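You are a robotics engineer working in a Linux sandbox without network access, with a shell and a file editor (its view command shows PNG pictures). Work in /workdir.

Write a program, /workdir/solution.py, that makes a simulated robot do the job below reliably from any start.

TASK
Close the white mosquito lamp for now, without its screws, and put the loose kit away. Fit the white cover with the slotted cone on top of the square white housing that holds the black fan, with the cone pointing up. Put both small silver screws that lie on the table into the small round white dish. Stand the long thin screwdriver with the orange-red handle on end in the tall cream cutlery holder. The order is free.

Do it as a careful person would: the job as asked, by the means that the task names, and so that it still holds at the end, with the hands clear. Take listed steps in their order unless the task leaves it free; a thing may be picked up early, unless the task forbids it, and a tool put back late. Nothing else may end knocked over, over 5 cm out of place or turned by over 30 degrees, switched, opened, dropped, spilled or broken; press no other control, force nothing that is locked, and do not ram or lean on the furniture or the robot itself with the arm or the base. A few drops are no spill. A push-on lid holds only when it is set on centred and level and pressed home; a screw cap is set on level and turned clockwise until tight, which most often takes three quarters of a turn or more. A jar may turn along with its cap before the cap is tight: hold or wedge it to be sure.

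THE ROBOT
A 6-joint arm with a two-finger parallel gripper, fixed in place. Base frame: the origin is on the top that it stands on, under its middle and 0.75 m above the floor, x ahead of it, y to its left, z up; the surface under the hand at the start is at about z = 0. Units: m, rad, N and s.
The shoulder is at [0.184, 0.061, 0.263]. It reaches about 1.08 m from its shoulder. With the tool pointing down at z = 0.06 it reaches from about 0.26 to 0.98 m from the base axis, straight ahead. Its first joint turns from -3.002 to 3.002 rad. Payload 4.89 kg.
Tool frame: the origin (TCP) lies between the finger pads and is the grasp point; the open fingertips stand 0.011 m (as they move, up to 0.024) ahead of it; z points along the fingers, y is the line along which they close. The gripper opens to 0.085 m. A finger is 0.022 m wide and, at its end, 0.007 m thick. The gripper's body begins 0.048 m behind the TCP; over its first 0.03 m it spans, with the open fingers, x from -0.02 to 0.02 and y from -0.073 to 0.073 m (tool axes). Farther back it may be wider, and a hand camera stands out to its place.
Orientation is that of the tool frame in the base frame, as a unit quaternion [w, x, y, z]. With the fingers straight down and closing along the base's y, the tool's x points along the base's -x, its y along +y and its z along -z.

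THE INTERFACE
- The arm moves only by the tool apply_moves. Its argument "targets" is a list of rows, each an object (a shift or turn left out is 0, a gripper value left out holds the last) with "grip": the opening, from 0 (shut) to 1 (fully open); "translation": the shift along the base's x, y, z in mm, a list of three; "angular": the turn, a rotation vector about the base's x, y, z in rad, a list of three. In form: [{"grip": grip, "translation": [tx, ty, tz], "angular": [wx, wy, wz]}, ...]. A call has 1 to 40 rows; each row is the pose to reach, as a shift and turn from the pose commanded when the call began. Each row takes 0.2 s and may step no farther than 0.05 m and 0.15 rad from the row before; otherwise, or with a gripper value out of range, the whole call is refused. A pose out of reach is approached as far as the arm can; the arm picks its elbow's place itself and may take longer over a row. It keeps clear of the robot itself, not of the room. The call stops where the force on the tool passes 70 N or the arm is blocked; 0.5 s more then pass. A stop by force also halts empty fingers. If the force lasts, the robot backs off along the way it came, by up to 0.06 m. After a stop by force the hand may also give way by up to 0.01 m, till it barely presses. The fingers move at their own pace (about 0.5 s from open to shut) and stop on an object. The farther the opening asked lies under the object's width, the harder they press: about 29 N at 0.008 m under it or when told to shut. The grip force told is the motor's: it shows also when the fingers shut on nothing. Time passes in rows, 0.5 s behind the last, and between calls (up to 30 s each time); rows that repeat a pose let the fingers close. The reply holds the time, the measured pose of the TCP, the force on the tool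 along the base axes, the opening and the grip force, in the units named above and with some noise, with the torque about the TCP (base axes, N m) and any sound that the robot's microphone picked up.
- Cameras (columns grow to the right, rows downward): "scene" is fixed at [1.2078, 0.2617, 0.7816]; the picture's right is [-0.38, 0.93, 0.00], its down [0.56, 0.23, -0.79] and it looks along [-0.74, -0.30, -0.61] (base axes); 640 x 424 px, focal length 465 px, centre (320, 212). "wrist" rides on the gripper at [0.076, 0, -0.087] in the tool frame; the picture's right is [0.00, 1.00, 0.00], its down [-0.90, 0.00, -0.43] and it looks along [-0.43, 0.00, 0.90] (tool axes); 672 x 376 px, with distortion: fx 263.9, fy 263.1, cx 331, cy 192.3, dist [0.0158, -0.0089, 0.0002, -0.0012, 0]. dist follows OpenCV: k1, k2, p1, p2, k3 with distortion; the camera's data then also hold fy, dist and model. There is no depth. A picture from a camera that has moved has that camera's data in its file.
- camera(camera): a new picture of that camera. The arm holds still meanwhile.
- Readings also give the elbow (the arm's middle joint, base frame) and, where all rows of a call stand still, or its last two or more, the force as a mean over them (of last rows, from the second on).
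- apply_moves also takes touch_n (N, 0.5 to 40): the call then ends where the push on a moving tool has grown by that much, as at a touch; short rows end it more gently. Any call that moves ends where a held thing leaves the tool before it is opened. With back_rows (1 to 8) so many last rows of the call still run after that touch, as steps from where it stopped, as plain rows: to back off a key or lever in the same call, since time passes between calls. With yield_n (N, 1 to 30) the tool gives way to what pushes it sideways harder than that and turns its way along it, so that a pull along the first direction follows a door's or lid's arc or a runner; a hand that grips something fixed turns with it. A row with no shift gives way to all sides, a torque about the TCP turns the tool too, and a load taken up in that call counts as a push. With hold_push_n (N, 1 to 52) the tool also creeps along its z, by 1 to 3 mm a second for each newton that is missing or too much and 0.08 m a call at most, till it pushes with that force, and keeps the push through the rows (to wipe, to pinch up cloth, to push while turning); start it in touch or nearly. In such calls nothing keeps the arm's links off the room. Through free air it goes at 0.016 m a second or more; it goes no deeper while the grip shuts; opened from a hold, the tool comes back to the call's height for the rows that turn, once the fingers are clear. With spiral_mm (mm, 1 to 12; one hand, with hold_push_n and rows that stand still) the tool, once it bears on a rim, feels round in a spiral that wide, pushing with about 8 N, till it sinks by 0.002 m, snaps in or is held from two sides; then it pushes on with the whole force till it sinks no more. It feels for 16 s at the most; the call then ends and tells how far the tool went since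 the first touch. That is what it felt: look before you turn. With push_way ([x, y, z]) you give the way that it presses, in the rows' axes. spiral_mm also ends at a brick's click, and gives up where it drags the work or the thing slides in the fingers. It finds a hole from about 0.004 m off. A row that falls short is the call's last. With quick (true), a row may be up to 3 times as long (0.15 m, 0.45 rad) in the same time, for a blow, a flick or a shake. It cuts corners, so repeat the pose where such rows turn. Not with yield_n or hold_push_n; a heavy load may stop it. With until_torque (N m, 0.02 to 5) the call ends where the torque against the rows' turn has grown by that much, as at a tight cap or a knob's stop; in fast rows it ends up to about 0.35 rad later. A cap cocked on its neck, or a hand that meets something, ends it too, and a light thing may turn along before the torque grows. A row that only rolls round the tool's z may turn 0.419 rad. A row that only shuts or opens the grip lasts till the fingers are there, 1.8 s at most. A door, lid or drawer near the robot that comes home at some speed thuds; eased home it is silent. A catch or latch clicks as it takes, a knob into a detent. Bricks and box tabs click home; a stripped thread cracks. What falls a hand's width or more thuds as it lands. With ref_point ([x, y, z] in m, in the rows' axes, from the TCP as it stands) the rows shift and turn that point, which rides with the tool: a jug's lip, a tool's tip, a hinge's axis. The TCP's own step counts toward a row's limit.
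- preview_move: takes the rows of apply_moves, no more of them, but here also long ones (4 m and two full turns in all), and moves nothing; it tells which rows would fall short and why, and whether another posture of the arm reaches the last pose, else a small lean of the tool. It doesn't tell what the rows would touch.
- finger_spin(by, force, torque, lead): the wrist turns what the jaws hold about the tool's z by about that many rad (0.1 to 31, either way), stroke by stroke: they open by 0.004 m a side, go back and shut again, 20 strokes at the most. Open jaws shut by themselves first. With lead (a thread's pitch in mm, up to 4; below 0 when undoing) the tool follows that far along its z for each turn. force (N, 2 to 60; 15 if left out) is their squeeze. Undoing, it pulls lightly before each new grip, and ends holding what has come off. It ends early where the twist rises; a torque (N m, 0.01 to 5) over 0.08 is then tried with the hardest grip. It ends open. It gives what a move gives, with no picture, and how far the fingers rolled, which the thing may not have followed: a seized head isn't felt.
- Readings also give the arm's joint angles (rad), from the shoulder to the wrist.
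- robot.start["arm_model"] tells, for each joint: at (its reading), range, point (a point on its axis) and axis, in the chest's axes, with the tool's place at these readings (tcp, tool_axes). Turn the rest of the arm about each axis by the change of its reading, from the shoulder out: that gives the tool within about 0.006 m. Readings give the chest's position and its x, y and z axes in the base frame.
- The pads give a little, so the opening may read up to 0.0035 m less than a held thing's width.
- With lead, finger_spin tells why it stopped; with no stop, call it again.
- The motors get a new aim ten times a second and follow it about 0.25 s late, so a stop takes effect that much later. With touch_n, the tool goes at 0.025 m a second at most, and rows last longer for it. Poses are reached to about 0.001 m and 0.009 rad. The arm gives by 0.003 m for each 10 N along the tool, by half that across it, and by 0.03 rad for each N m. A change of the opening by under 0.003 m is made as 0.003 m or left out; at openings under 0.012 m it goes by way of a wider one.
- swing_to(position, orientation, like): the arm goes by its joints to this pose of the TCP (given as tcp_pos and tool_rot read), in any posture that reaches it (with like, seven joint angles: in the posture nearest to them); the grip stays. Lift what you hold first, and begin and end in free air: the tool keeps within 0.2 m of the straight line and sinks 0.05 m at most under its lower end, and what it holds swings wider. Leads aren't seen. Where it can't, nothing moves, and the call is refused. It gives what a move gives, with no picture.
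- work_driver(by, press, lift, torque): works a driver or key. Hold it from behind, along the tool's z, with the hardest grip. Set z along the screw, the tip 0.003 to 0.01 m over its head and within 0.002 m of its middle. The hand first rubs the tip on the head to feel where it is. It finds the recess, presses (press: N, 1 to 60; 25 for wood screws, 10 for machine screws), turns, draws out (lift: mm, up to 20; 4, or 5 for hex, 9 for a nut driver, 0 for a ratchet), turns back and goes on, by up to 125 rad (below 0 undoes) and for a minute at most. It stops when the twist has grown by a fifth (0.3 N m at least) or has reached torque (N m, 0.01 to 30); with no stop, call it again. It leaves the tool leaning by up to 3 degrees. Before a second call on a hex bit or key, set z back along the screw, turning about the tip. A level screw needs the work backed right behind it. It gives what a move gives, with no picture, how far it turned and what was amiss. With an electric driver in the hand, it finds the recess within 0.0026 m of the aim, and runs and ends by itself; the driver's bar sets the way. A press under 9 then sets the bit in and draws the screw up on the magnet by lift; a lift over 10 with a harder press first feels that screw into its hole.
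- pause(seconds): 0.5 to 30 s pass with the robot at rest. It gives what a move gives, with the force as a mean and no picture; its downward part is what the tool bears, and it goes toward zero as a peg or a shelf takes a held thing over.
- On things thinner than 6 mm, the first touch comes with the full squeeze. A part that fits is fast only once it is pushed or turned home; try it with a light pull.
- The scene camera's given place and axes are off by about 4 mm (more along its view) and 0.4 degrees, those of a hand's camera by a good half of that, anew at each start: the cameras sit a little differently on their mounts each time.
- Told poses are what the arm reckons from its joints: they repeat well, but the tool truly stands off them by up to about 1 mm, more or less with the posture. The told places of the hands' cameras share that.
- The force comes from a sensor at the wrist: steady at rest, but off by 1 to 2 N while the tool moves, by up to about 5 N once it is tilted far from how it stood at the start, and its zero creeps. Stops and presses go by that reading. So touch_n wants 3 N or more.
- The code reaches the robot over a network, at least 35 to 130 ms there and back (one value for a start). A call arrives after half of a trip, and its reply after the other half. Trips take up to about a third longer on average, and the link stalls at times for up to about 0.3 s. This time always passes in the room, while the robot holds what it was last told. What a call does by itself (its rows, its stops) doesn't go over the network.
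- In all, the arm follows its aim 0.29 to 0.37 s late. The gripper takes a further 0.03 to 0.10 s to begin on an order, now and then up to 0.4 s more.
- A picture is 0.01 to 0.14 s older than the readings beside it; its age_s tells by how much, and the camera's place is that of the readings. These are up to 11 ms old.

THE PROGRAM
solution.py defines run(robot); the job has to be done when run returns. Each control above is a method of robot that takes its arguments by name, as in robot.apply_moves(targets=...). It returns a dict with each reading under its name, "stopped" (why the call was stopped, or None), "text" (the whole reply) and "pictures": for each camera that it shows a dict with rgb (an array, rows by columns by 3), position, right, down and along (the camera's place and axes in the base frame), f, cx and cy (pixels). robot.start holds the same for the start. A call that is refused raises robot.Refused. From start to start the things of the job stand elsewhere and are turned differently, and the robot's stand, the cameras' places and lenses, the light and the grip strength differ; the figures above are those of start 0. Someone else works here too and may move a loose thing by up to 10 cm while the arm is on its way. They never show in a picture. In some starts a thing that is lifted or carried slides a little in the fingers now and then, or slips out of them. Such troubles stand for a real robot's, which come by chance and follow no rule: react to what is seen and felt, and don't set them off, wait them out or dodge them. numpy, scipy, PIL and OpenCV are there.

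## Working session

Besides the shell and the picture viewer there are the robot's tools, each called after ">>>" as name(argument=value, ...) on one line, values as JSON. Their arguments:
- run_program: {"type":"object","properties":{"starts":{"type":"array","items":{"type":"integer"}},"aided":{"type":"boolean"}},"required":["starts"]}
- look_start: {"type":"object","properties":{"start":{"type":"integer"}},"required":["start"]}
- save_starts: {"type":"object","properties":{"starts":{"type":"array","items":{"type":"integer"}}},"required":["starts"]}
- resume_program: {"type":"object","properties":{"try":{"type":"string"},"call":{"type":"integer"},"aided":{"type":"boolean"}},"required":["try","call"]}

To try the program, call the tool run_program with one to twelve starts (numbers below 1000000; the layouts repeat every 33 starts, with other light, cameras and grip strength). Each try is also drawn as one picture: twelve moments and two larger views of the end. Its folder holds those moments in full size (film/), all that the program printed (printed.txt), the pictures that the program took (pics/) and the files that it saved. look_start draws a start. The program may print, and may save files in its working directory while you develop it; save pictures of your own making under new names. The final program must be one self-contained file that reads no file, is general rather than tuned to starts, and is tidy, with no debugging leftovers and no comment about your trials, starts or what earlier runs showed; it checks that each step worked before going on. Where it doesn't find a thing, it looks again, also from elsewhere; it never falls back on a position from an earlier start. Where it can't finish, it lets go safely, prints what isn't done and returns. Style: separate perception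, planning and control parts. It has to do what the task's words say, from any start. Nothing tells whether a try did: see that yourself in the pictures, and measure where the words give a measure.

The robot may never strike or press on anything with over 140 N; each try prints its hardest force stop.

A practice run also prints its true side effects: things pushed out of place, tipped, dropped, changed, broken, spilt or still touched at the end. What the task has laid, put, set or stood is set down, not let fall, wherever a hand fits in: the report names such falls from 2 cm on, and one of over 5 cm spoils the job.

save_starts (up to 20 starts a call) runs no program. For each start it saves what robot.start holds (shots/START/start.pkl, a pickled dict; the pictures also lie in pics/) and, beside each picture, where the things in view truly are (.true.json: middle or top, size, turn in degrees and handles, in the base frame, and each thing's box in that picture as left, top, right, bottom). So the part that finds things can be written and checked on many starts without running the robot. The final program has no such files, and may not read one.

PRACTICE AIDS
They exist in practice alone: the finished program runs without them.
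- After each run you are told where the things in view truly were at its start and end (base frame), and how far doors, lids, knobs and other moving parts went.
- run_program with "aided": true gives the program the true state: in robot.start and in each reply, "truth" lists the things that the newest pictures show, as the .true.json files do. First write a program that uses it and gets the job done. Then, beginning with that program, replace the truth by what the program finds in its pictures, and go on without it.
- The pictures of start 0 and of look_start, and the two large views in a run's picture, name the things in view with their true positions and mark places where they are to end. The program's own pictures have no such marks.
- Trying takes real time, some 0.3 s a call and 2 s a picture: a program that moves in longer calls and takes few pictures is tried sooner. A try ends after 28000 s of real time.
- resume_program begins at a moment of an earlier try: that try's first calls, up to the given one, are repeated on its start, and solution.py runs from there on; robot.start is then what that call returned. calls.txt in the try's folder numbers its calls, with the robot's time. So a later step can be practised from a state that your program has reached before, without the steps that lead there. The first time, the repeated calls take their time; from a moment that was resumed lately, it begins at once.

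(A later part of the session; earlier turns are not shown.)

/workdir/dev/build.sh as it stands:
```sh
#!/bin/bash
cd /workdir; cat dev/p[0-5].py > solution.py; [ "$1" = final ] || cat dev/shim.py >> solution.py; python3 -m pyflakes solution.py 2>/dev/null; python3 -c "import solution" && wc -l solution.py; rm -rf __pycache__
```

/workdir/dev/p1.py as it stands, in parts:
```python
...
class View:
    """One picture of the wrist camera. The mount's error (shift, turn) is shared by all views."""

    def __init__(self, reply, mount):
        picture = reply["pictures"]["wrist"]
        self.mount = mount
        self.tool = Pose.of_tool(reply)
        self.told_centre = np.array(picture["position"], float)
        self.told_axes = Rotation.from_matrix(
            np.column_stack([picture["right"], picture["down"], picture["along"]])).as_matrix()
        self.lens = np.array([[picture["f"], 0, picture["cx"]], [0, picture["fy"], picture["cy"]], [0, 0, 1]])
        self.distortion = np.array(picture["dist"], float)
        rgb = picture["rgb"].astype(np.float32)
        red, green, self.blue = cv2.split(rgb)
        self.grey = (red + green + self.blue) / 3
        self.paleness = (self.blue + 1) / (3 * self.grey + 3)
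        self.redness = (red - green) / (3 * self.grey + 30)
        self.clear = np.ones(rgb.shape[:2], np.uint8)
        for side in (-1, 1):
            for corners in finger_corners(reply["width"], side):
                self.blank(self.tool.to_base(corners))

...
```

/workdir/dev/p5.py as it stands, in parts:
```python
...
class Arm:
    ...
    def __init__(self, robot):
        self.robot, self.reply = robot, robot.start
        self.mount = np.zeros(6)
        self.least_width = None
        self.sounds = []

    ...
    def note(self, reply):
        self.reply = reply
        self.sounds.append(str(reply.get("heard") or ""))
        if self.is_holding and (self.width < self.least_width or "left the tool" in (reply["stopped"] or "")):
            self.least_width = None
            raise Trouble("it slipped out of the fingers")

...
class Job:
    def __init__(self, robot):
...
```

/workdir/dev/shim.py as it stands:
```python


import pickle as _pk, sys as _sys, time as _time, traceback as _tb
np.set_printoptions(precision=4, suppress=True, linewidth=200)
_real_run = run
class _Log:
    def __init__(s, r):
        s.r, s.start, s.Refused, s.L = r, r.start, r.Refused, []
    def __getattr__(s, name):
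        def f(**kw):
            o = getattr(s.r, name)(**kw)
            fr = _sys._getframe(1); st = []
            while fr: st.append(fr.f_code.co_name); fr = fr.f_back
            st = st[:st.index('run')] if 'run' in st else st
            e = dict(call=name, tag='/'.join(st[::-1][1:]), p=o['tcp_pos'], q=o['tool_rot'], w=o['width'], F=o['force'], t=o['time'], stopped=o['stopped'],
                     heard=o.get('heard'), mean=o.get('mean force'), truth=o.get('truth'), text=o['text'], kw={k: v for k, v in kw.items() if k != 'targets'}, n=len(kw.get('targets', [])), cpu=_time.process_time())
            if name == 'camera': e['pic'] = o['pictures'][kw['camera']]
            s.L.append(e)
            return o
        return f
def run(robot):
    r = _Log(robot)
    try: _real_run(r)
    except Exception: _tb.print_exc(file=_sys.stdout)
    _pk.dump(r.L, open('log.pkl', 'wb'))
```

```bash
cd /workdir && cat dev/p2.py dev/p3.py
```

```text
def shift_image(image, offset):
    """The image as it is read at this offset in cells; NaN where that lies outside."""
    matrix = np.array([[1, 0, -offset[1]], [0, 1, -offset[0]]], np.float32)
    return cv2.warpAffine(image, matrix, image.shape[::-1], borderValue=np.nan)


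def mean_seen(layers, fill=0.0):
    """The mean over the first axis of all that isn't NaN."""
    layers = np.asarray(layers)
    count = np.isfinite(layers).sum(axis=0)
    return np.where(count > 0, np.nansum(layers, axis=0) / np.maximum(count, 1), fill).astype(np.float32)


def edge_strength(inside, on, outside, is_rim):
    """How well three readings across a line show a bright rim, or the edge of a bright plate."""
    return on - np.maximum(inside, outside) if is_rim else inside - outside


def propose_outlines(views, outline, grid, count=8):
    """Rough poses at which the views' edges follow the outline, best first."""
    plane = grid.points(outline.height)
    tops = [view.from_above(plane, np.log(view.blue + 20)) for view in views]
    ways, margin = 16, int(1.5 * max(outline.half) / grid.step)
    evidence = []
    for way in range(ways):
        across = heading(way * 2 * np.pi / ways) * 0.003 / grid.step
        strength = [edge_strength(shift_image(top, -across), top, shift_image(top, across), outline.is_rim)
                    for top in tops]
        mean = mean_seen(np.clip(np.array(strength) / (0.1 if outline.is_rim else 0.4), 0, 1))
        evidence.append(np.pad(ndimage.maximum_filter(mean, 2), margin))

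    points, normals = outline.points(48)
    yaws = outline.yaws
    scores = np.zeros((len(yaws), *grid.shape), np.float32)
    for score, yaw in zip(scores, yaws):
        cells = np.round(points @ turn(yaw).T / grid.step).astype(int) + margin
        angles = np.arctan2(normals[:, 1], normals[:, 0]) + yaw
        for (row, column, _), way in zip(cells, np.round(angles * ways / (2 * np.pi)).astype(int) % ways):
            score += evidence[way][row:row + grid.shape[0], column:column + grid.shape[1]]

    best = scores.max(axis=0)
    peaks = np.argwhere((best == ndimage.maximum_filter(best, margin)) & (best > 0.25 * len(points)))
    peaks = sorted(peaks, key=lambda cell: -best[tuple(cell)])[:count]
    return [Pose(grid.place(cell, outline.height), yaws[scores[:, cell[0], cell[1]].argmax()]) for cell in peaks]


def trace_outline(view, outline, pose, reach):
    """Seek the edge across the outline. Gives the sights to it, and the share that is in view."""
    points, normals = outline.points(120)
    points, normals = pose.to_base(points), normals @ pose.axes.T
    step = view.pixel_size(pose.position) / 4
    gap = max(5, int(0.002 / step)) if outline.is_rim else 4
    offsets = np.arange(-int(reach / step) - gap - 1, int(reach / step) + gap + 2) * step
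    profiles = view.sample(points[:, None] + normals[:, None] * offsets[:, None], view.blue)
    seen = np.isfinite(profiles).all(axis=1) & view.is_steep(points)
    points, normals, profiles = points[seen], normals[seen], profiles[seen]

    inside, on, outside = profiles[:, :-2 * gap], profiles[:, gap:-gap], profiles[:, 2 * gap:]
    strength = on - (inside + outside) / 2 if outline.is_rim else inside - outside
    rows, peak = np.arange(len(points)), strength[:, 1:-1].argmax(axis=1) + 1
    before, at, after = (strength[rows, peak + shift] for shift in (-1, 0, 1))
    contrast = edge_strength(inside, on, outside, outline.is_rim)[rows, peak] / (on[rows, peak] + 20)
    good = (contrast > (0.02 if outline.is_rim else 0.1)) & (at >= before) & (at >= after)
    offset = offsets[peak + gap] + step * (after - before) / np.maximum(2 * (2 * at - before - after), 1e-6)
    return view.sights((points + normals * offset[:, None])[good]), seen.mean()


def outline_errors(view, sights, outline, pose):
    """How many pixels traced edge points lie off the outline."""
    return outline.distance(view.meet(sights, pose)) / view.pixel_size(pose.position)


@dataclass(frozen=True)
class Sighting:
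    """A fitted pose, with the share of the outline in the best view and how much of that edges bear out."""
    pose: Pose
    view: View
    in_view: float
    support: float


LEVEL = np.array([1.0, 1.0, 0.0, 1.0, 0.0, 0.0])
IN_HAND = np.array([1.0, 1.0, 0.002, 1.0, 0.01, 0.01])
PERCHED = np.array([1.0, 1.0, 0.005, 1.0, 0.05, 0.05])


def fit_outline(views, outline, guess, freedom=LEVEL, reaches=(0.006, 0.003, 0.0015)):
    """Fit the outline to the views' edges. Freedom is how far each value of the pose may stray."""
    pose, free = guess, freedom > 0

    def posed(change):
        vector = guess.vector
        vector[free] += change
        return Pose.from_vector(vector)

    def errors(change):
        off = [outline_errors(view, sights, outline, posed(change)) for view, (sights, _) in zip(views, traces)]
        return np.concatenate(off + [change / freedom[free]])

    for reach in reaches:
        traces = [trace_outline(view, outline, pose, max(reach, 1.5 * view.pixel_size(pose.position)))
                  for view in views]
        start = (pose.vector - guess.vector)[free]
        pose = posed(least_squares(errors, start, loss="cauchy", f_scale=0.7, x_scale="jac", max_nfev=20).x)

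    borne_out = [np.sum(np.abs(outline_errors(view, sights, outline, pose)) < 1.2) / 120
                 for view, (sights, _) in zip(views, traces)]
    best = int(np.argmax(borne_out))
    return Sighting(pose, views[best], traces[best][1], borne_out[best] / max(traces[best][1], 1e-6))


def has_the_look(sighting, outline):
    """Whether the outline is white and its middle as light or dark as it should be."""
    view, (points, normals) = sighting.view, outline.points(48)
    edge = sighting.pose.to_base(points - normals * (0 if outline.is_rim else 0.003))[None]
    middle = sighting.pose.to_base(points * np.linspace(0.1, 0.5, 5)[:, None, None])
    inner = view.sample(middle, view.grey)
    if np.isnan(inner).all():
        return False
    is_dark = np.nanmedian(inner) < 0.42 * np.nanmedian(view.sample(edge, view.grey))
    return is_dark == outline.dark_middle and np.nanmedian(view.sample(edge, view.paleness)) > 0.26


def find_outline(views, outline, grid, freedom=LEVEL):
    """The pose of a thing anywhere on the grid, or None."""
    for guess in propose_outlines(views, outline, grid):
        joint = fit_outline(views, outline, guess, freedom)
        single = fit_outline([joint.view], outline, joint.pose, freedom)
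        if (single.in_view > 0.6 and single.support > (0.72 if outline.is_rim else 0.85)
                and has_the_look(single, outline)):
            return joint.pose
    return None


def track_outline(view, outline, pose, freedom=LEVEL, in_view=0.45):
    """The thing's exact pose if it still is within a few millimetres of this one, else None."""
    sighting = fit_outline([view], outline, pose, freedom)
    return sighting.pose if sighting.support > 0.68 and sighting.in_view > in_view else None


def calibrate_mount(views, found):
    """Correct the camera's mount so that all views agree on where the found outlines are."""
    mount, outlines = views[0].mount, list(found)
    spread = np.array([0.002] * 3 + [0.004] * 3)

    def apply(values):
        mount[:] = values[:6]
        return {outline: replace(found[outline].shifted([x, y, 0]), yaw=found[outline].yaw + yaw)
                for outline, (x, y, yaw) in zip(outlines, values[6:].reshape(-1, 3))}

    def errors(values):
        poses = apply(values)
        off = [outline_errors(view, sights, outline, poses[outline]) for view, outline, sights in traces]
        return np.concatenate(off + [values[:6] / spread, values[6:]])

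    values = np.r_[mount, np.zeros(3 * len(outlines))]
    for reach in (0.006, 0.003, 0.002):
        poses = apply(values)
        traces = [(view, outline, trace_outline(view, outline, poses[outline], reach)[0])
                  for view in views for outline in outlines]
        values = least_squares(errors, values, loss="cauchy", f_scale=0.7, x_scale="jac", max_nfev=20).x
    return apply(values)


def disc(diameter, step):
    size = int(diameter / step) // 2 * 2 + 1
    return cv2.getStructuringElement(cv2.MORPH_ELLIPSE, (size, size))


def wood_level(view, cue):
    """A cue's usual value on the table, whose wood makes up most of what is strongly coloured."""
    wood = (view.paleness < 0.23) & (view.grey > 50)
    return float(np.median(cue[wood] if wood.any() else cue))


def thin_marks(views, plane):
    """How much paler than the wood around them thin things are; NaN where no wood is seen around."""
    step, layers = np.linalg.norm(plane[1, 0] - plane[0, 0]), []
    wood = np.median([wood_level(view, view.paleness) for view in views])
    for view in views:
        pale = view.from_above(plane, view.paleness)
        filled = cv2.GaussianBlur(np.nan_to_num(pale, nan=0.33), (0, 0), 0.0006 / step)
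        ground = cv2.morphologyEx(filled, cv2.MORPH_OPEN, disc(0.0111, step))
        is_grey = view.sample(plane, view.redness) < wood_level(view, view.redness) + 0.015
        layers.append(np.where(np.isfinite(pale) & (ground < wood + 0.075), (filled - ground) * is_grey, np.nan))
    return mean_seen(layers, fill=np.nan)


def find_screws(views, grid):
    """Poses of the screws that lie on the wood, clearest first. A pose's x runs from tip to head."""
    plane = grid.points(0.002)
    marks = thin_marks(views, plane)
    blocked, marks = np.isnan(marks), np.nan_to_num(marks)
    labels, _ = ndimage.label(marks > 0.03)
    found = []
    for label, box in enumerate(ndimage.find_objects(labels), 1):
        box = tuple(slice(max(side.start - int(0.008 / grid.step), 0), side.stop + int(0.008 / grid.step)) for side in box)
        blob, strength = labels[box] == label, marks[box]
        peak = strength[blob].max()
        body = blob & (strength > 0.35 * peak)
        if peak < 0.05 or not 3e-5 < body.sum() * grid.step ** 2 < 2.4e-4:
            continue
        points, weights = plane[box][body], strength[body]
        centre = np.average(points, axis=0, weights=weights)
        along, across = np.linalg.svd((points - centre) * np.sqrt(weights)[:, None], full_matrices=False)[2][:2]
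        run, breadth = (points - centre) @ along, np.ptp((points - centre) @ across)
        ring = (cv2.dilate(blob.astype(np.uint8), disc(0.012, grid.step)) > 0) & ~blob
        if 0.7 < np.ptp(run) / SCREW_LENGTH < 1.25 and breadth < 0.009 and blocked[box][ring].mean() < 0.2:
            along *= -np.sign(run.min() + run.max()) or 1
            found.append((peak, Pose(centre, np.arctan2(along[1], along[0]))))
    return [pose for _, pose in sorted(found, key=lambda item: -item[0])]


def line_means(image, length, step, angles):
    """For each angle, the image's mean along a line of this length through every cell."""
    half = int(length / 2 / step)
    means = []
    for angle in angles:
        kernel = np.zeros((2 * half + 1, 2 * half + 1), np.float32)
        cells = np.round(np.arange(-half, half + 1)[:, None] * heading(angle)[:2]).astype(int) + half
        kernel[cells[:, 0], cells[:, 1]] = 1
        means.append(cv2.filter2D(image, -1, kernel / kernel.sum(), borderType=cv2.BORDER_CONSTANT))
    return np.array(means)


def sample_strip(views, cue, grid, pose, height):
    """The views' mean of a cue on a grid that is given in the axes of a level pose."""
    plane = pose.at_height(0).to_base(grid.points(height))
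    return mean_seen([view.from_above(plane, getattr(view, cue)) for view in views], fill=np.nan)


def follow_shaft(views, line):
    """Centre a rough line on the thin grey mark that it follows. Gives the line and the mark's length."""
    strip = Grid((-0.15, -0.02), (0.15, 0.02), 0.001)
    plane = line.to_base(strip.points(0.005))
    core = np.nan_to_num(thin_marks(views, plane))[:, 15:26]
    ridge = ndimage.median_filter(core.max(axis=1), 5)
    runs, _ = ndimage.label(ndimage.binary_closing(ridge > 0.45 * np.median(ridge[120:180]), np.ones(5)))
    rows = np.flatnonzero((runs == runs[150]) & (runs > 0))
    if len(rows) < 20:
        return line, 0.0
    weights = core[rows] ** 2 + 1e-9
    sideways = (weights @ np.arange(-5, 6)) / weights.sum(axis=1) * strip.step
    run = strip.low[0] + rows * strip.step
    slope, offset = np.polyfit(run - run.mean(), sideways, 1, w=np.sqrt(weights.sum(axis=1)))
    return Pose(line.to_base([run.mean(), offset, 0]), line.yaw + slope), np.ptp(run)


def match_handle(views, joint):
    """Seek the orange-red handle ahead of a shaft's end. Gives how well it shows, and the handle's end."""
    strip = Grid((-0.05, -0.02), (0.08, 0.02), 0.001)
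    redness = sample_strip(views, "redness", strip, joint, 0.011)
    wood = np.median([wood_level(view, view.redness) for view in views])
    middle, handle = mean_seen(redness[:, 19:22].T, fill=wood), round(DRIVER_HANDLE / strip.step)
    start = max(range(25, 75), key=lambda row: middle[row:row + handle].mean() - middle[row - 25:row].mean())
    across = mean_seen(redness[start + 15:start + handle], fill=wood)
    score = across[15:26].mean() - max(wood, across[:5].mean(), across[-5:].mean())
    score *= np.isfinite(redness[start:start + handle, 20]).mean() > 0.6
    return score, joint.shifted(heading(joint.yaw) * (strip.low[0] + start * strip.step + DRIVER_HANDLE))


def find_driver(views, grid):
    """The end of the handle of the screwdriver that lies on the table, x away from the tip; or None."""
    marks = np.clip(np.nan_to_num(thin_marks(views, grid.points(0.005))) / 0.08, 0, 1)
    angles = np.radians(np.arange(0, 180, 3))
    scores = line_means(marks, 0.09, grid.step, angles)
    best = scores.max(axis=0)
    peaks = np.argwhere((best == ndimage.maximum_filter(best, int(0.03 / grid.step))) & (best > 0.7))
    found = [(0.025, None)]
    for row, column in peaks[np.argsort(-best[tuple(peaks.T)])][:30]:
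        line, length = follow_shaft(views, Pose(grid.place((row, column), 0), angles[scores[:, row, column].argmax()]))
        if 0.08 < length < 0.16:
            found += [match_handle(views, Pose(line.position + heading(yaw) * length / 2, yaw))
                      for yaw in (line.yaw, line.yaw + np.pi)]
    return max(found, key=lambda item: item[0])[1]


def track_driver(view, end):
    """The screwdriver's pose if it still lies about here, else None."""
    line, length = follow_shaft([view], end.shifted(-heading(end.yaw) * (DRIVER_HANDLE + 0.04)))
    score, seen = match_handle([view], line.shifted(heading(line.yaw) * length / 2))
    return seen if length > 0.05 and score > 0.025 else None


def screws_in_dish(view, dish):
    """The places of the screws that show as dark strokes on the dish's floor."""
    grid = Grid.around(dish.position, 0.05, 0.0005)
    plane = grid.points(0.006)
    grey = view.sample(plane, view.grey)
    floor = np.isfinite(grey) & (np.linalg.norm((plane - dish.position)[..., :2], axis=-1) < 0.031)
    if not floor.any():
        return []
    grey = cv2.GaussianBlur(np.nan_to_num(grey, nan=np.median(grey[floor])), (0, 0), 1.2)
    ground = cv2.medianBlur(np.clip(grey, 1, 255).astype(np.uint8), 27)
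    dark = np.clip(1 - grey / ground, 0, 0.12).astype(np.float32) * floor
    dark = cv2.morphologyEx(dark, cv2.MORPH_CLOSE, disc(0.005, grid.step))
    angles, places = np.radians(np.arange(0, 180, 10)), []
    while True:
        scores = line_means(dark, 0.8 * SCREW_LENGTH, grid.step, angles)
        if scores.max() < 0.075:
            return places
        angle, row, column = np.unravel_index(scores.argmax(), scores.shape)
        places.append(grid.place((row, column), 0))
        local = np.abs(Pose(places[-1], angles[angle]).to_local(plane))
        dark[(local[..., 0] < 0.75 * SCREW_LENGTH) & (local[..., 1] < 0.008)] = 0


def handle_shows_in(view, holder):
    """Whether a solid patch of orange or red shows through the holder's mouth."""
    grid = Grid.around(holder.position, 0.06, 0.001)
    plane = grid.points(holder.position[2])
    coloured = (view.sample(plane, view.redness) > 0.08) & (HOLDER.distance(holder.to_local(plane)) < -0.002)
    return ndimage.binary_opening(coloured, disc(0.007, grid.step)).sum() * grid.step ** 2 > 6e-5


def align_with_holes(views, pose, outline):
    """Give a square's pose the quarter turn that puts its screw holes, or their posts, on its x = y diagonal."""
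    def contrast(yaw):
        ring = np.array([heading(angle) for angle in np.arange(12) * np.pi / 6])
        spots = np.array([[side, side, 0] for side in (-HOLE_OFFSET, HOLE_OFFSET)])
        points = spots[:, None, None] + ring * np.array([0.0006, 0.0034])[:, None, None]
        points = replace(pose, yaw=yaw).to_base(points).reshape(4, -1, 3)
        levels = np.array([view.from_above(points, view.grey).mean(axis=1).reshape(2, 2) for view in views])
        middle, around = levels[..., 0].ravel(), levels[..., 1].ravel()
        return mean_seen((around - middle) / 255 + (around / 255 if outline.is_rim else 0))

    return replace(pose, yaw=max((pose.yaw, pose.yaw + np.pi / 2), key=contrast))


def map_table(views, grid, ceiling):
    """Which cells lie on the table, and how high things may stand on each.

    Wherever a view sees bare wood, the whole line of sight is free. Things may bulge a little.
    """
    levels = [np.median([wood_level(view, getattr(view, cue)) for view in views])
              for cue in ("paleness", "redness", "grey")]
    bare = [cv2.erode(cv2.medianBlur(((np.abs(view.paleness - levels[0]) < 0.04)
                                      & (np.abs(view.redness - levels[1]) < 0.05)
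                                      & (view.grey > 0.5 * levels[2])).astype(np.uint8), 3),
                      np.ones((3, 3))).astype(np.float32) for view in views]

    def wood_behind(z):
        return np.array([view.sample(grid.points(z), mask) for view, mask in zip(views, bare)])

    wood = ndimage.binary_opening(mean_seen(wood_behind(0.0)) > 0.45, np.ones((5, 5)))
    table = np.zeros(grid.shape, np.uint8)
    if wood.any():
        cv2.fillConvexPoly(table, cv2.convexHull(np.argwhere(wood)[:, ::-1].astype(np.int32)), 1)
    heights, standing = np.zeros(grid.shape), ndimage.binary_erosion(table, iterations=2)
    for layer, z in enumerate(np.arange(grid.step, ceiling, grid.step)):
        if layer % 5 == 4:
            standing = ndimage.binary_dilation(standing) & (table > 0)
        standing &= ~(wood_behind(z) > 0.5).any(axis=0)
        heights[standing] = z
    return table > 0, heights
```

```bash
cd /workdir && cat dev/lib.py dev/show.py dev/mp.py; cat runs/009_start0/printed.txt; cat runs/009_start0/calls.txt | head; ls runs
```

```text
import pickle,numpy as np,cv2,os,types,sys
def load(parts=('p0','p1')):
    m=types.ModuleType('sol'); sys.modules['sol']=m
    src=''.join(open('/workdir/dev/%s.py'%p).read() for p in parts)
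    open('/tmp/sol_cat.py','w').write(src)
    exec(compile(src,'/tmp/sol_cat.py','exec'),m.__dict__); return m
S007=(1,3,5,7,9,13,15,20,22,24)
def log(run): return pickle.load(open('/workdir/runs/%s/log.pkl'%run,'rb'))
def view(m,e,mount): 
    v=m.View({'pictures':{'wrist':e['pic']},'tcp_pos':e['p'],'tool_rot':e['q'],'width':e['w']},mount); v.e=e; return v
def truth(es,name):
    return [t for e in es for t in (e['truth'] or []) if name in t['name']]
def u8(a): return np.clip(np.nan_to_num(a),0,255).astype('u1')
def tile(ims,cols):
    ims=[cv2.cvtColor(i,cv2.COLOR_GRAY2BGR) if i.ndim==2 else i for i in ims]
    H=max(i.shape[0] for i in ims); W=max(i.shape[1] for i in ims)
    ims=[cv2.copyMakeBorder(i,0,H-i.shape[0]+2,0,W-i.shape[1]+2,0) for i in ims]
    while len(ims)%cols: ims.append(ims[0]*0)
    return np.vstack([np.hstack(ims[i:i+cols]) for i in range(0,len(ims),cols)])
import pickle,sys,numpy as np
from scipy.spatial.transform import Rotation as R
L=pickle.load(open('/workdir/runs/%s/log.pkl'%sys.argv[1],'rb'))
a,b=(int(sys.argv[2]),int(sys.argv[3])) if len(sys.argv)>3 else (0,len(L))
for i,e in enumerate(L):
    if not a<=i<b or e['call']=='pause' and not 'weight' in e['tag']: continue
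    w,x,y,z=e['q']; ang=R.from_matrix(R.from_quat([x,y,z,w]).as_matrix()@np.diag([-1.,1,-1])).as_euler('ZYX',degrees=True)
    print(i,'%.0f'%e['t'],'/'.join(t[:9] for t in e['tag'].split('/') if t not in('follow','trace','call','<genexpr>','close_views'))[-46:],e['n'] or e['call'][:3],'%.4f %.4f %.4f'%tuple(e['p']),'%.0f %.0f'%tuple(ang[:2]),'w%.1f'%(e['w']*1e3),'Fz%.1f'%e['F'][2],(e['stopped'] or '')[8:40],e['heard'] or '')
import sys,numpy as np,cv2
out=sys.argv[1]; cols=int(sys.argv[2]); ims=[]
for f in sys.argv[3:]:
    im=cv2.imread(f); cv2.putText(im,f.split('/')[-1][:3]+' '+f.split('/')[1][:12],(5,20),0,0.6,(0,0,255),2); ims.append(im)
H=max(i.shape[0] for i in ims); W=max(i.shape[1] for i in ims)
ims=[cv2.copyMakeBorder(i,0,H-i.shape[0],0,W-i.shape[1],0) for i in ims]
while len(ims)%cols: ims.append(ims[0]*0)
cv2.imwrite(out,np.vstack([np.hstack(ims[i:i+cols]) for i in range(0,len(ims),cols)]))
Traceback (most recent call last):
  File "solution.py", line 1362, in run
    try: _real_run(r)
         ~~~~~~~~~^^^
  File "solution.py", line 1337, in run
    trouble = job.attempt(step)
  File "solution.py", line 1316, in attempt
    self.survey()
    ~~~~~~~~~~~^^
  File "solution.py", line 1078, in survey
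    views.append(self.arm.look())
                 ~~~~~~~~~~~~~^^
  File "solution.py", line 1003, in look
    self.note(self.robot.camera(camera="wrist"))
              ~~~~~~~~~~~~~~~~~^^^^^^^^^^^^^^^^
  File "solution.py", line 1354, in f
    e = dict(call=name, tag='/'.join(st[::-1][1:]), p=o['tcp_pos'], q=o['tool_rot'], w=o['width'], F=o['force'], t=o['time'], stopped=o['stopped'],
                                                      ~^^^^^^^^^^^
KeyError: 'tcp_pos'
1 2.3 s apply_moves
2 3.5 s pause
3 3.6 s camera
003_start0
004_start0
005_start0
006_start0
007_start1
007_start13
007_start15
007_start20
007_start22
007_start24
007_start3
007_start5
007_start7
007_start9
008_start2
009_start0
```

```bash
cd /workdir && python3 - <<'E'
import re
p=open('dev/p5.py').read()
p=p.replace('''        self.note(self.robot.camera(camera="wrist"))
        return View(self.reply, self.mount)''','''        return View(self.reply, self.robot.camera(camera="wrist")["pictures"]["wrist"], self.mount)''')
open('dev/p5.py','w').write(p)
p=open('dev/p1.py').read()
p=p.replace('''    def __init__(self, reply, mount):
        picture = reply["pictures"]["wrist"]
''','''    def __init__(self, reply, picture, mount):
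''')
open('dev/p1.py','w').write(p)
p=open('dev/lib.py').read()
p=p.replace("m.View({'pictures':{'wrist':e['pic']},'tcp_pos':e['p'],'tool_rot':e['q'],'width':e['w']},mount)","m.View({'tcp_pos':e['p'],'tool_rot':e['q'],'width':e['w']},e['pic'],mount)")
open('dev/lib.py','w').write(p)
p=open('dev/shim.py').read()
p=p.replace("""            o = getattr(s.r, name)(**kw)
""","""            o0 = getattr(s.r, name)(**kw)
            o = s.last = {**s.last, 'stopped': None, 'heard': None, **o0} if name == 'camera' else o0
""").replace("s.r, s.start, s.Refused, s.L = r, r.start, r.Refused, []","s.r, s.start, s.Refused, s.L, s.last = r, r.start, r.Refused, [], r.start").replace("""            return o
""","""            return o0
""")
open('dev/shim.py','w').write(p)
E
dev/build.sh
```

```text
1363 solution.py
```

>>> run_program(starts=[0], aided=true)

```text
start 0: the program ran to its end; ended at 343 s after 192 calls; force stops 0; side effects: none; picture: runs/010_start0/film.png
truly, at the start (base frame, m): slotted cone cover middle [0.63, -0.36, 0.027], turned 90.0 degrees; mosquito lamp housing middle [0.612, -0.218, 0.04], turned 87.0 degrees; small dish middle [0.64, 0.3, 0.011], turned 90.0 degrees; red screwdriver middle [0.641, 0.146, 0.006], turned 94.0 degrees; cutlery holder middle [0.543, 0.05, 0.11], turned 81.0 degrees; warm button middle [0.382, -0.386, 0.186], slid to -0.0 (shut 0.0, open 0.002); cook button middle [0.402, -0.364, 0.186], slid to -0.0 (shut 0.0, open 0.002); rice cooker lid middle [0.3, -0.279, 0.173], turned to 0.1 degrees (shut 0.0, open 88.0); rice cooker middle [0.3, -0.275, 0.079], turned 97.0 degrees; rice cooker handle middle [0.284, -0.155, 0.13], turned to -0.0 degrees (shut 0.0, open 98.0)
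truly, at the end (base frame, m): slotted cone cover middle [0.612, -0.219, 0.102], turned 87.0 degrees; mosquito lamp housing middle [0.612, -0.219, 0.04], turned 87.0 degrees; small dish middle [0.64, 0.3, 0.011], turned 90.0 degrees; red screwdriver middle [0.565, 0.046, 0.113], turned 81.0 degrees; cutlery holder middle [0.543, 0.05, 0.11], turned 81.0 degrees; fan rotor middle [0.611, -0.218, 0.066], turned to 5.1 degrees (shut 0.0, open 360.0); fan lead middle [0.571, -0.19, 0.077]; lamp fan middle [0.611, -0.218, 0.065], turned 84.0 degrees; cook button middle [0.402, -0.364, 0.186], slid to -0.0 (shut 0.0, open 0.002); black screwdriver middle [0.625, -0.046, 0.011], turned -64.0 degrees; rice cooker lid middle [0.3, -0.279, 0.173], turned to 0.1 degrees (shut 0.0, open 88.0); rice cooker handle middle [0.284, -0.155, 0.13], turned to -0.0 degrees (shut 0.0, open 98.0); rice cooker middle [0.3, -0.275, 0.079], turned 97.0 degrees; clear drip tray middle [0.543, 0.049, 0.013], turned 81.0 degrees
truly, parts that move: warm button slides from 0 (shut) to 2 (open) mm: -0 at the start, -0 to -0 on the way, -0 at the end; cook button slides from 0 (shut) to 2 (open) mm: -0 at the start, -0 to -0 on the way, -0 at the end; rice cooker lid turns from 0 (shut) to 88 (open) degrees: 0.1 at the start, 0.1 to 0.1 on the way, 0.1 at the end; rice cooker handle turns from 0 (shut) to 98 (open) degrees: -0 at the start, -0 to -0 on the way, -0 at the end; fan rotor turns from 0 (shut) to 360 (open) degrees: 5 at the start, 5 to 5.1 on the way, 5.1 at the end; stop button slides from 0 (shut) to 2 (open) mm: -0 at the start, -0 to -0 on the way, -0 at the end; hot air brush switch slides from 0 (shut) to 14 (open) mm: -0 at the start, -0 to -0 on the way, -0 at the end; power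 strip switch turns from -12 (shut) to 12 (open) degrees: 12 at the start, 12 to 12 on the way, 12 at the end
Done: stand the screwdriver in the cutlery holder
  a screw is missing from the dish
Done: put both screws into the dish
  the cover has moved
held Pose(position=array([ 0.    ,  0.0008, -0.0635]), yaw=np.float64(0.6093759207840124), pitch=np.float64(0.0003117167352453265), roll=np.float64(-0.005008070106662876))
housing Pose(position=array([ 0.6118, -0.2182,  0.0799]), yaw=np.float64(-0.04863485021353727), pitch=np.float64(0.0), roll=np.float64(0.0))
press Pose(position=array([ 0.    , -0.0005,  0.0001]), yaw=np.float64(4.725098737636078e-05), pitch=np.float64(0.0026107828848451753), roll=np.float64(0.004285065594752724)) ['snap']
offset Pose(position=array([ 0.0004, -0.0005,  0.0026]), yaw=np.float64(3.1344002839559604), pitch=np.float64(-0.0013610913228547794), roll=np.float64(0.019910442147586194))
Done: fit the cover on the housing
```

View /workdir/runs/010_start0/film.png

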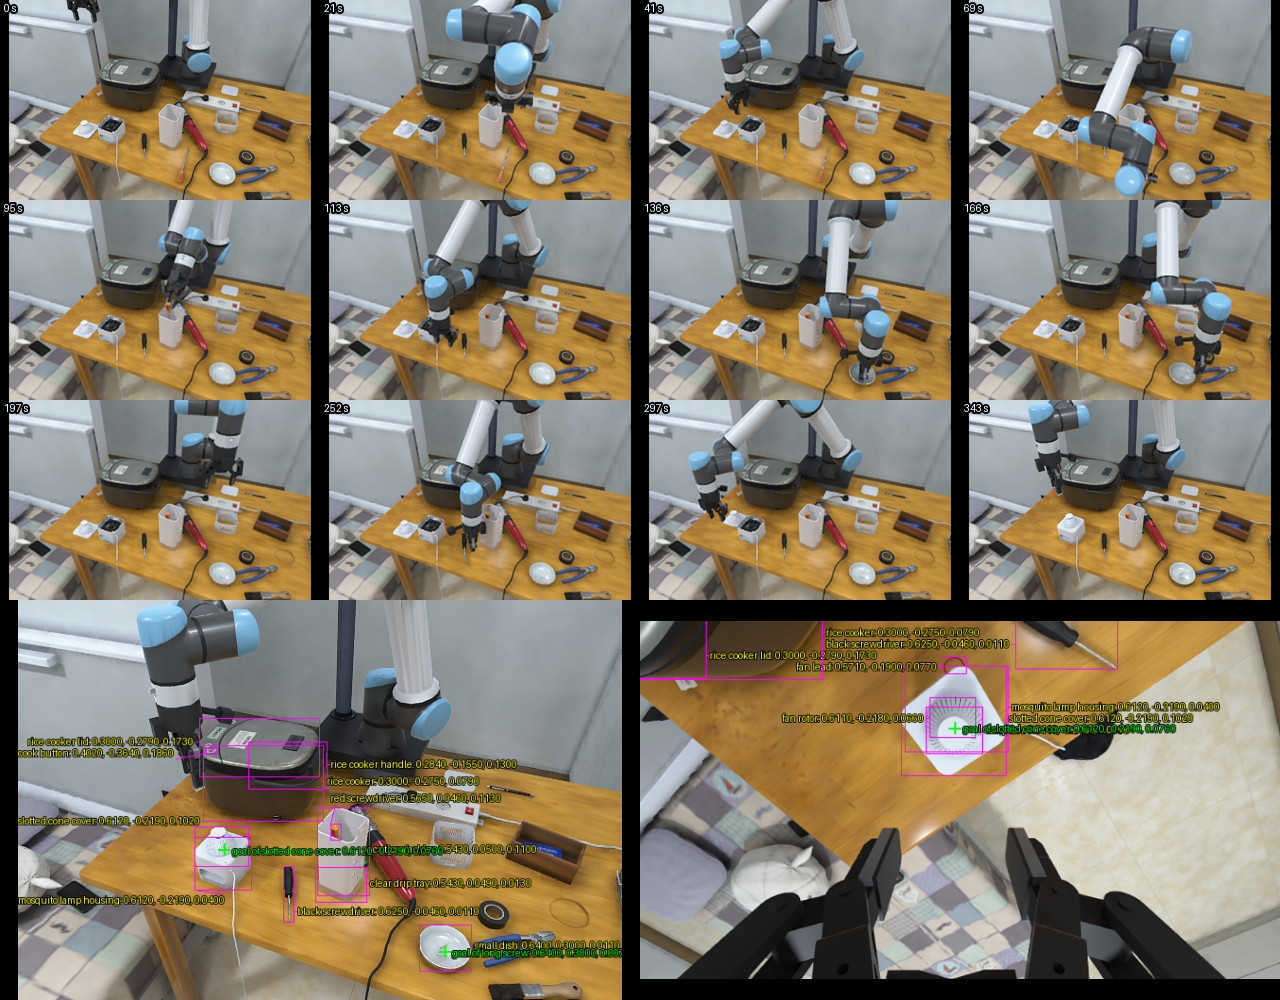

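```bash
cd /workdir && python3 dev/show.py 010_start0; ls runs/010_start0/pics | head -80 | tr '\n' ' '
```

```text
0 2 survey/move 8 0.4423 -0.3156 0.3630 -40 -0 w85.1 Fz0.6  
2 4 survey/look cam 0.4421 -0.3159 0.3631 -40 -0 w85.1 Fz0.5  
3 6 survey/move 8 0.5434 -0.1130 0.3629 -13 0 w85.1 Fz0.4  
5 7 survey/look cam 0.5433 -0.1133 0.3629 -13 0 w85.1 Fz0.3  
6 10 survey/move 8 0.5427 0.1133 0.3630 13 -0 w85.1 Fz0.0  
8 11 survey/look cam 0.5426 0.1129 0.3629 13 -0 w85.1 Fz-0.1  
9 13 survey/move 8 0.4421 0.3158 0.3632 40 -0 w85.1 Fz0.1  
11 14 survey/look cam 0.4422 0.3156 0.3632 40 -0 w85.1 Fz0.1  
12 17 survey/move 7 0.5338 0.3906 0.3354 40 35 w85.1 Fz1.4  
14 18 survey/look cam 0.5338 0.3905 0.3354 40 34 w85.1 Fz1.7  
15 21 survey/move 9 0.6574 0.1392 0.3350 13 34 w85.1 Fz1.1  
17 22 survey/look cam 0.6573 0.1394 0.3350 13 34 w85.1 Fz0.9  
18 24 survey/move 9 0.6572 -0.1395 0.3355 -13 34 w85.1 Fz0.8  
20 26 survey/look cam 0.6571 -0.1395 0.3354 -13 34 w85.1 Fz0.5  
21 29 survey/move 10 0.5335 -0.3912 0.3356 -40 35 w85.1 Fz0.5  
23 30 survey/look cam 0.5337 -0.3910 0.3356 -40 35 w85.1 Fz0.6  
24 36 survey/calibrate/look_at/go/set_openi 3 0.5337 -0.3910 0.3356 -40 35 w53.9 Fz0.5  
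25 40 survey/calibrate/look_at/go 15 0.6062 -0.2571 0.1630 -92 -0 w53.9 Fz0.7  
27 41 survey/calibrate/look_at/look cam 0.6061 -0.2572 0.1631 -92 0 w53.9 Fz1.1  
28 46 survey/calibrate/look_at/go 22 0.6453 -0.2074 0.1623 17 0 w53.9 Fz-0.1  
30 48 survey/calibrate/look_at/look cam 0.6453 -0.2074 0.1624 17 0 w53.9 Fz0.0  
31 52 survey/calibrate/look_at/go 20 0.5850 -0.1880 0.1629 126 0 w53.9 Fz0.4  
33 54 survey/calibrate/look_at/look cam 0.5850 -0.1881 0.1629 126 0 w53.9 Fz-0.1  
34 62 stand_dri/lying_dri/look_at/go 25 0.6602 0.1442 0.1526 0 -0 w53.9 Fz0.0  
35 63 stand_dri/lying_dri/look_at/go 1 0.6608 0.1429 0.1538 0 -0 w53.9 Fz0.1  
37 64 stand_dri/lying_dri/look_at/look cam 0.6607 0.1430 0.1536 0 -0 w53.9 Fz-0.1  
38 66 stand_dri/pick_driv/go/set_openi 3 0.6607 0.1430 0.1536 0 -0 w29.9 Fz-0.3  
39 69 stand_dri/pick_driv/go 10 0.7230 0.1525 0.0551 4 40 w29.9 Fz1.8  
41 70 stand_dri/pick_driv/check_pla/look cam 0.7230 0.1525 0.0551 4 40 w29.9 Fz1.8  
42 73 stand_dri/pick_driv/touch_dow/feel 13 0.7228 0.1521 0.0251 4 40 w29.9 Fz2.6 in row 13: the force on the tool 
43 75 stand_dri/pick_driv/move 2 0.7228 0.1526 0.0262 4 40 w29.9 Fz1.8  
45 76 stand_dri/pick_driv/check_pla/look cam 0.7228 0.1526 0.0261 4 40 w29.9 Fz1.6  
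46 78 stand_dri/pick_driv/take/grasp/set_openi 3 0.7228 0.1526 0.0261 4 40 w17.6 Fz1.6  
47 79 stand_dri/pick_driv/take/move 3 0.7233 0.1524 0.0557 4 40 w17.6 Fz0.4  
48 85 stand_dri/put_drive/go 25 0.5579 0.0475 0.3968 -9 -39 w17.6 Fz-1.5  
49 88 stand_dri/put_drive/touch_dow/feel 12 0.5585 0.0468 0.3640 -9 -39 w17.6 Fz-0.7  
51 89 stand_dri/put_drive/look cam 0.5585 0.0468 0.3639 -9 -39 w17.6 Fz-0.7  
52 95 stand_dri/put_drive/touch_dow/feel 25 0.5590 0.0476 0.2432 -9 -39 w17.6 Fz-0.5  
53 100 stand_dri/put_drive/touch_dow/feel 25 0.5580 0.0468 0.1981 -9 -39 w17.6 Fz0.7 in row 22: the force on the tool 
54 102 stand_dri/put_drive/let_go/release/set_openi 3 0.5581 0.0468 0.1981 -9 -39 w30.4 Fz-0.2  
55 103 stand_dri/put_drive/let_go/move 3 0.5271 0.0521 0.2570 -9 -39 w30.4 Fz-0.8  
56 106 stand_dri/views_of/look_at/go 10 0.5766 0.0495 0.2822 0 -0 w30.4 Fz0.8  
57 107 stand_dri/views_of/look_at/go/set_openi 3 0.5766 0.0494 0.2821 0 -0 w54.3 Fz0.2  
59 108 stand_dri/views_of/look_at/look cam 0.5766 0.0494 0.2822 0 -0 w54.3 Fz0.3  
60 112 put_screw/lying_scr/look_at/go 12 0.6858 -0.1095 0.0847 0 0 w54.3 Fz0.5  
62 113 put_screw/lying_scr/look_at/look cam 0.6857 -0.1094 0.0847 0 0 w54.3 Fz0.5  
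63 115 put_screw/pick_scre/go/set_openi 3 0.6857 -0.1094 0.0846 0 0 w17.6 Fz0.2  
64 116 put_screw/pick_scre/go 5 0.6475 -0.1078 0.0546 9 0 w17.2 Fz0.6  
65 120 put_screw/pick_scre/touch_dow/feel 12 0.6480 -0.1083 0.0243 9 0 w17.2 Fz0.6 in row 12: the force on the tool 
66 121 put_screw/pick_scre/take/grasp/set_openi 3 0.6480 -0.1083 0.0243 9 0 w5.3 Fz0.5  
67 122 put_screw/pick_scre/take/move 3 0.6475 -0.1081 0.0543 9 0 w5.3 Fz0.0  
68 129 put_screw/lay_screw/go 25 0.6704 0.2320 0.0677 98 0 w5.3 Fz0.2  
69 131 put_screw/lay_screw/go 5 0.6515 0.3000 0.0683 98 0 w5.3 Fz-0.5  
71 132 put_screw/lay_screw/look cam 0.6515 0.3000 0.0683 98 0 w5.3 Fz0.1  
72 136 put_screw/lay_screw/touch_dow/feel 17 0.6517 0.2998 0.0282 98 0 w5.3 Fz0.8 in row 16: the force on the tool 
73 137 put_screw/lay_screw/move 2 0.6517 0.3000 0.0291 98 0 w5.3 Fz0.2  
74 139 put_screw/lay_screw/let_go/release/set_openi 3 0.6517 0.3000 0.0291 98 0 w12.8 Fz0.3  
75 140 put_screw/lay_screw/let_go/move 3 0.6512 0.2997 0.0688 98 0 w12.8 Fz-0.2  
76 142 put_screw/views_of/look_at/go 5 0.6354 0.3405 0.0976 98 0 w12.8 Fz0.2  
77 144 put_screw/views_of/look_at/go/set_openi 3 0.6355 0.3404 0.0975 98 0 w54.3 Fz0.3  
79 145 put_screw/views_of/look_at/look cam 0.6355 0.3404 0.0975 98 0 w54.3 Fz0.3  
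80 149 put_screw/views_of/look_at/go 14 0.6025 0.3138 0.0976 160 -0 w54.3 Fz0.2  
82 150 put_screw/views_of/look_at/look cam 0.6025 0.3139 0.0976 160 -0 w54.3 Fz0.2  
83 156 put_screw/views_of/look_at/go 25 0.6696 0.3060 0.1424 11 -0 w54.3 Fz-0.2  
84 157 put_screw/views_of/look_at/go 1 0.6696 0.3061 0.1426 12 -0 w54.3 Fz0.0  
86 158 put_screw/views_of/look_at/look cam 0.6696 0.3061 0.1426 12 -0 w54.3 Fz0.1  
87 160 put_screw/views_of/look_at/go 6 0.6866 0.3109 0.0647 12 0 w54.3 Fz0.4  
89 162 put_screw/views_of/look_at/look cam 0.6866 0.3109 0.0649 12 0 w54.3 Fz0.4  
90 166 put_screw/views_of/look_at/go 16 0.6352 0.3401 0.0972 98 0 w54.3 Fz0.1  
92 167 put_screw/views_of/look_at/look cam 0.6352 0.3401 0.0972 98 0 w54.3 Fz0.6  
93 173 put_screw/views_of/look_at/go 25 0.6462 0.2818 0.1431 -50 -0 w54.3 Fz0.3  
94 175 put_screw/views_of/look_at/go 5 0.6479 0.2716 0.1431 -74 0 w54.3 Fz0.6  
96 176 put_screw/views_of/look_at/look cam 0.6479 0.2717 0.1432 -74 0 w54.3 Fz0.4  
97 182 put_screw/survey/go 25 0.4074 -0.3322 0.3426 -50 0 w54.3 Fz0.7  
98 184 put_screw/survey/go 3 0.3767 -0.3828 0.3426 -51 -0 w54.3 Fz0.6  
99 185 put_screw/survey/go/set_openi 3 0.3768 -0.3826 0.3426 -51 -0 w85.1 Fz0.7  
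100 186 put_screw/survey/move 2 0.3754 -0.3820 0.3434 -50 -0 w85.1 Fz0.7  
102 187 put_screw/survey/look cam 0.3754 -0.3821 0.3434 -50 -0 w85.1 Fz0.0  
103 190 put_screw/survey/move 8 0.5096 -0.2109 0.3432 -25 0 w85.1 Fz0.1  
105 191 put_screw/survey/look cam 0.5094 -0.2111 0.3433 -25 0 w85.1 Fz0.5  
106 194 put_screw/survey/move 8 0.5559 -0.0004 0.3427 0 -0 w85.1 Fz-0.1  
108 195 put_screw/survey/look cam 0.5559 -0.0007 0.3428 0 -0 w85.1 Fz-0.1  
109 197 put_screw/survey/move 8 0.5082 0.2113 0.3429 25 0 w85.1 Fz0.3  
111 198 put_screw/survey/look cam 0.5082 0.2114 0.3428 25 0 w85.1 Fz0.1  
112 201 put_screw/survey/move 8 0.3759 0.3819 0.3428 51 0 w85.1 Fz0.2  
114 202 put_screw/survey/look cam 0.3761 0.3817 0.3429 51 -0 w85.1 Fz0.4  
115 204 put_screw/survey/move 7 0.4514 0.4735 0.3156 51 35 w85.1 Fz2.1  
117 206 put_screw/survey/look cam 0.4516 0.4735 0.3155 51 35 w85.1 Fz2.1  
118 208 put_screw/survey/move 9 0.6149 0.2606 0.3151 25 34 w85.1 Fz1.3  
120 209 put_screw/survey/look cam 0.6148 0.2607 0.3151 25 34 w85.1 Fz1.1  
121 212 put_screw/survey/move 9 0.6739 0.0000 0.3152 -0 34 w85.1 Fz1.2  
123 213 put_screw/survey/look cam 0.6739 0.0003 0.3152 0 34 w85.1 Fz1.4  
124 216 put_screw/survey/move 9 0.6148 -0.2619 0.3154 -25 35 w85.1 Fz0.7  
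126 217 put_screw/survey/look cam 0.6148 -0.2618 0.3154 -25 35 w85.1 Fz0.8  
127 220 put_screw/survey/move 9 0.4510 -0.4728 0.3149 -50 34 w85.1 Fz0.3  
129 221 put_screw/survey/look cam 0.4512 -0.4726 0.3149 -50 34 w85.1 Fz0.1  
130 229 put_screw/lying_scr/look_at/go/set_openi 3 0.4512 -0.4726 0.3149 -50 34 w54.3 Fz0.2  
131 234 put_screw/lying_scr/look_at/go 21 0.6131 -0.0931 0.0859 23 0 w54.3 Fz0.7  
133 235 put_screw/lying_scr/look_at/look cam 0.6130 -0.0933 0.0859 23 0 w54.3 Fz0.7  
134 237 put_screw/pick_scre/go/set_openi 3 0.6130 -0.0933 0.0859 23 0 w17.2 Fz0.7  
135 239 put_screw/pick_scre/go 6 0.5785 -0.1089 0.0534 9 0 w17.2 Fz0.4  
136 242 put_screw/pick_scre/touch_dow/feel 11 0.5781 -0.1078 0.0242 9 0 w17.2 Fz1.3 in row 11: the force on the tool 
137 243 put_screw/pick_scre/take/grasp/set_openi 3 0.5781 -0.1077 0.0242 9 0 w5.3 Fz0.9  
138 245 put_screw/pick_scre/take/move 3 0.5782 -0.1081 0.0540 9 0 w5.3 Fz0.1  
139 252 put_screw/lay_screw/go 25 0.6538 0.0075 0.0680 118 0 w5.3 Fz0.8  
140 257 put_screw/lay_screw/go 19 0.6288 0.3002 0.0678 146 -0 w5.3 Fz0.5  
142 258 put_screw/lay_screw/look cam 0.6288 0.3001 0.0678 146 -0 w5.3 Fz0.4  
143 262 put_screw/lay_screw/touch_dow/feel 17 0.6290 0.2999 0.0280 146 -0 w5.3 Fz0.9 in row 16: the force on the tool 
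144 263 put_screw/lay_screw/move 2 0.6290 0.2999 0.0292 146 -0 w5.3 Fz0.1  
145 265 put_screw/lay_screw/let_go/release/set_openi 3 0.6290 0.2999 0.0292 146 -0 w12.8 Fz0.3  
146 266 put_screw/lay_screw/let_go/move 3 0.6288 0.3001 0.0687 146 -0 w12.8 Fz0.1  
147 268 put_screw/views_of/look_at/go 4 0.6011 0.3270 0.0656 146 0 w12.8 Fz0.3  
148 270 put_screw/views_of/look_at/go/set_openi 3 0.6012 0.3269 0.0655 146 -0 w53.9 Fz0.4  
150 271 put_screw/views_of/look_at/look cam 0.6012 0.3269 0.0655 146 -0 w53.9 Fz0.4  
151 277 put_screw/views_of/look_at/go 25 0.6092 0.2950 0.0968 -3 -0 w53.9 Fz0.1  
152 282 put_screw/views_of/look_at/go 21 0.6154 0.2686 0.0971 -128 0 w53.9 Fz0.2  
154 283 put_screw/views_of/look_at/look cam 0.6155 0.2686 0.0971 -128 0 w53.9 Fz0.3  
155 289 close_lam/locate/views_of/look_at/go 25 0.7001 -0.2312 0.1376 -0 -0 w53.9 Fz-0.2  
156 291 close_lam/locate/views_of/look_at/go 5 0.6619 -0.3603 0.1215 -0 0 w53.9 Fz0.3  
158 292 close_lam/locate/views_of/look_at/look cam 0.6620 -0.3599 0.1216 -0 0 w53.9 Fz0.3  
159 294 close_lam/pick_cove/go 4 0.6305 -0.3599 0.1009 -0 0 w53.9 Fz0.6  
161 295 close_lam/pick_cove/check_pla/look cam 0.6306 -0.3597 0.1009 -0 0 w53.9 Fz0.5  
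162 297 close_lam/locate/views_of/look_at/go 4 0.6613 -0.3591 0.1211 -0 -0 w53.9 Fz0.5  
164 298 close_lam/locate/views_of/look_at/look cam 0.6613 -0.3592 0.1212 -0 -0 w53.9 Fz0.5  
165 302 close_lam/locate/views_of/look_at/go 16 0.6321 -0.3390 0.1716 86 -0 w53.9 Fz-0.2  
167 303 close_lam/locate/views_of/look_at/look cam 0.6321 -0.3390 0.1715 86 -0 w53.9 Fz0.3  
168 309 close_lam/pick_cove/go 24 0.5511 -0.3617 0.1012 -34 -0 w53.9 Fz0.3  
170 310 close_lam/pick_cove/check_pla/look cam 0.5511 -0.3616 0.1012 -34 -0 w53.9 Fz0.2  
171 314 close_lam/pick_cove/touch_dow/feel 11 0.5512 -0.3614 0.0711 -35 0 w53.9 Fz0.5  
173 315 close_lam/pick_cove/check_pla/look cam 0.5512 -0.3614 0.0711 -35 0 w53.9 Fz0.3  
174 316 close_lam/pick_cove/take/grasp/set_openi 3 0.5513 -0.3614 0.0719 -35 -0 w33.2 Fz2.9  
175 318 close_lam/pick_cove/take/move 3 0.5513 -0.3615 0.1009 -35 0 w33.2 Fz-0.5  
176 320 close_lam/seat_cove/go 8 0.5288 -0.3252 0.1751 -38 0 w33.2 Fz-0.4  
178 321 close_lam/seat_cove/look cam 0.5288 -0.3253 0.1750 -38 0 w33.2 Fz-0.5  
179 324 close_lam/seat_cove/weight pau 0.5288 -0.3253 0.1750 -38 0 w33.2 Fz-0.1  
180 327 close_lam/seat_cove/go 12 0.6108 -0.2187 0.1753 -38 0 w33.2 Fz-0.6  
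181 328 close_lam/seat_cove/settle/move 2 0.6113 -0.2194 0.1625 -38 -0 w33.2 Fz0.3  
182 329 close_lam/seat_cove/settle/move 2 0.6117 -0.2194 0.1614 -38 0 w33.2 Fz0.2  
183 330 close_lam/seat_cove/settle/move 2 0.6113 -0.2188 0.1620 -38 0 w33.2 Fz-0.1  
184 332 close_lam/seat_cove/settle/move 2 0.6112 -0.2185 0.1617 -38 -0 w32.8 Fz-0.1  
185 336 close_lam/seat_cove/press_hom/feel 18 0.6116 -0.2187 0.1457 -38 0 w32.8 Fz1.6 in row 18: the force on the tool snap
186 337 close_lam/seat_cove/let_go/release/set_openi 3 0.6119 -0.2197 0.1460 -38 0 w53.9 Fz0.2  pop
187 339 close_lam/seat_cove/let_go/move 2 0.6111 -0.2193 0.1760 -38 0 w53.9 Fz0.0  
188 340 close_lam/locate/views_of/look_at/go 4 0.6348 -0.2363 0.2073 -38 0 w53.9 Fz0.2  
190 341 close_lam/locate/views_of/look_at/look cam 0.6347 -0.2363 0.2073 -38 0 w53.9 Fz0.2  
191 343 move 4 0.6348 -0.2362 0.3001 -38 -0 w53.9 Fz-0.7  
000_scene.json 000_scene.png 000_wrist.json 000_wrist.png 003_wrist.json 003_wrist.png 007_wrist.json 007_wrist.png 010_wrist.json 010_wrist.png 014_wrist.json 014_wrist.png 017_wrist.json 017_wrist.png 021_wrist.json 021_wrist.png 024_wrist.json 024_wrist.png 028_wrist.json 028_wrist.png 033_wrist.json 033_wrist.png 038_wrist.json 038_wrist.png 042_wrist.json 042_wrist.png 047_wrist.json 047_wrist.png 052_wrist.json 052_wrist.png 057_wrist.json 057_wrist.png 064_wrist.json 064_wrist.png 075_wrist.json 075_wrist.png 079_wrist.json 079_wrist.png 090_wrist.json 090_wrist.png 100_wrist.json 100_wrist.png 103_wrist.json 103_wrist.png 108_wrist.json 108_wrist.png 111_wrist.json 111_wrist.png 115_wrist.json 115_wrist.png 120_wrist.json 120_wrist.png 127_wrist.json 127_wrist.png 130_wrist.json 130_wrist.png 133_wrist.json 133_wrist.png 137_wrist.json 137_wrist.png 140_wrist.json 140_wrist.png 143_wrist.json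 143_wrist.png 147_wrist.json 147_wrist.png 150_wrist.json 150_wrist.png 153_wrist.json 153_wrist.png 157_wrist.json 157_wrist.png 162_wrist.json 162_wrist.png 172_wrist.json 172_wrist.png 181_wrist.json 181_wrist.png 186_wrist.json 186_wrist.png 
```

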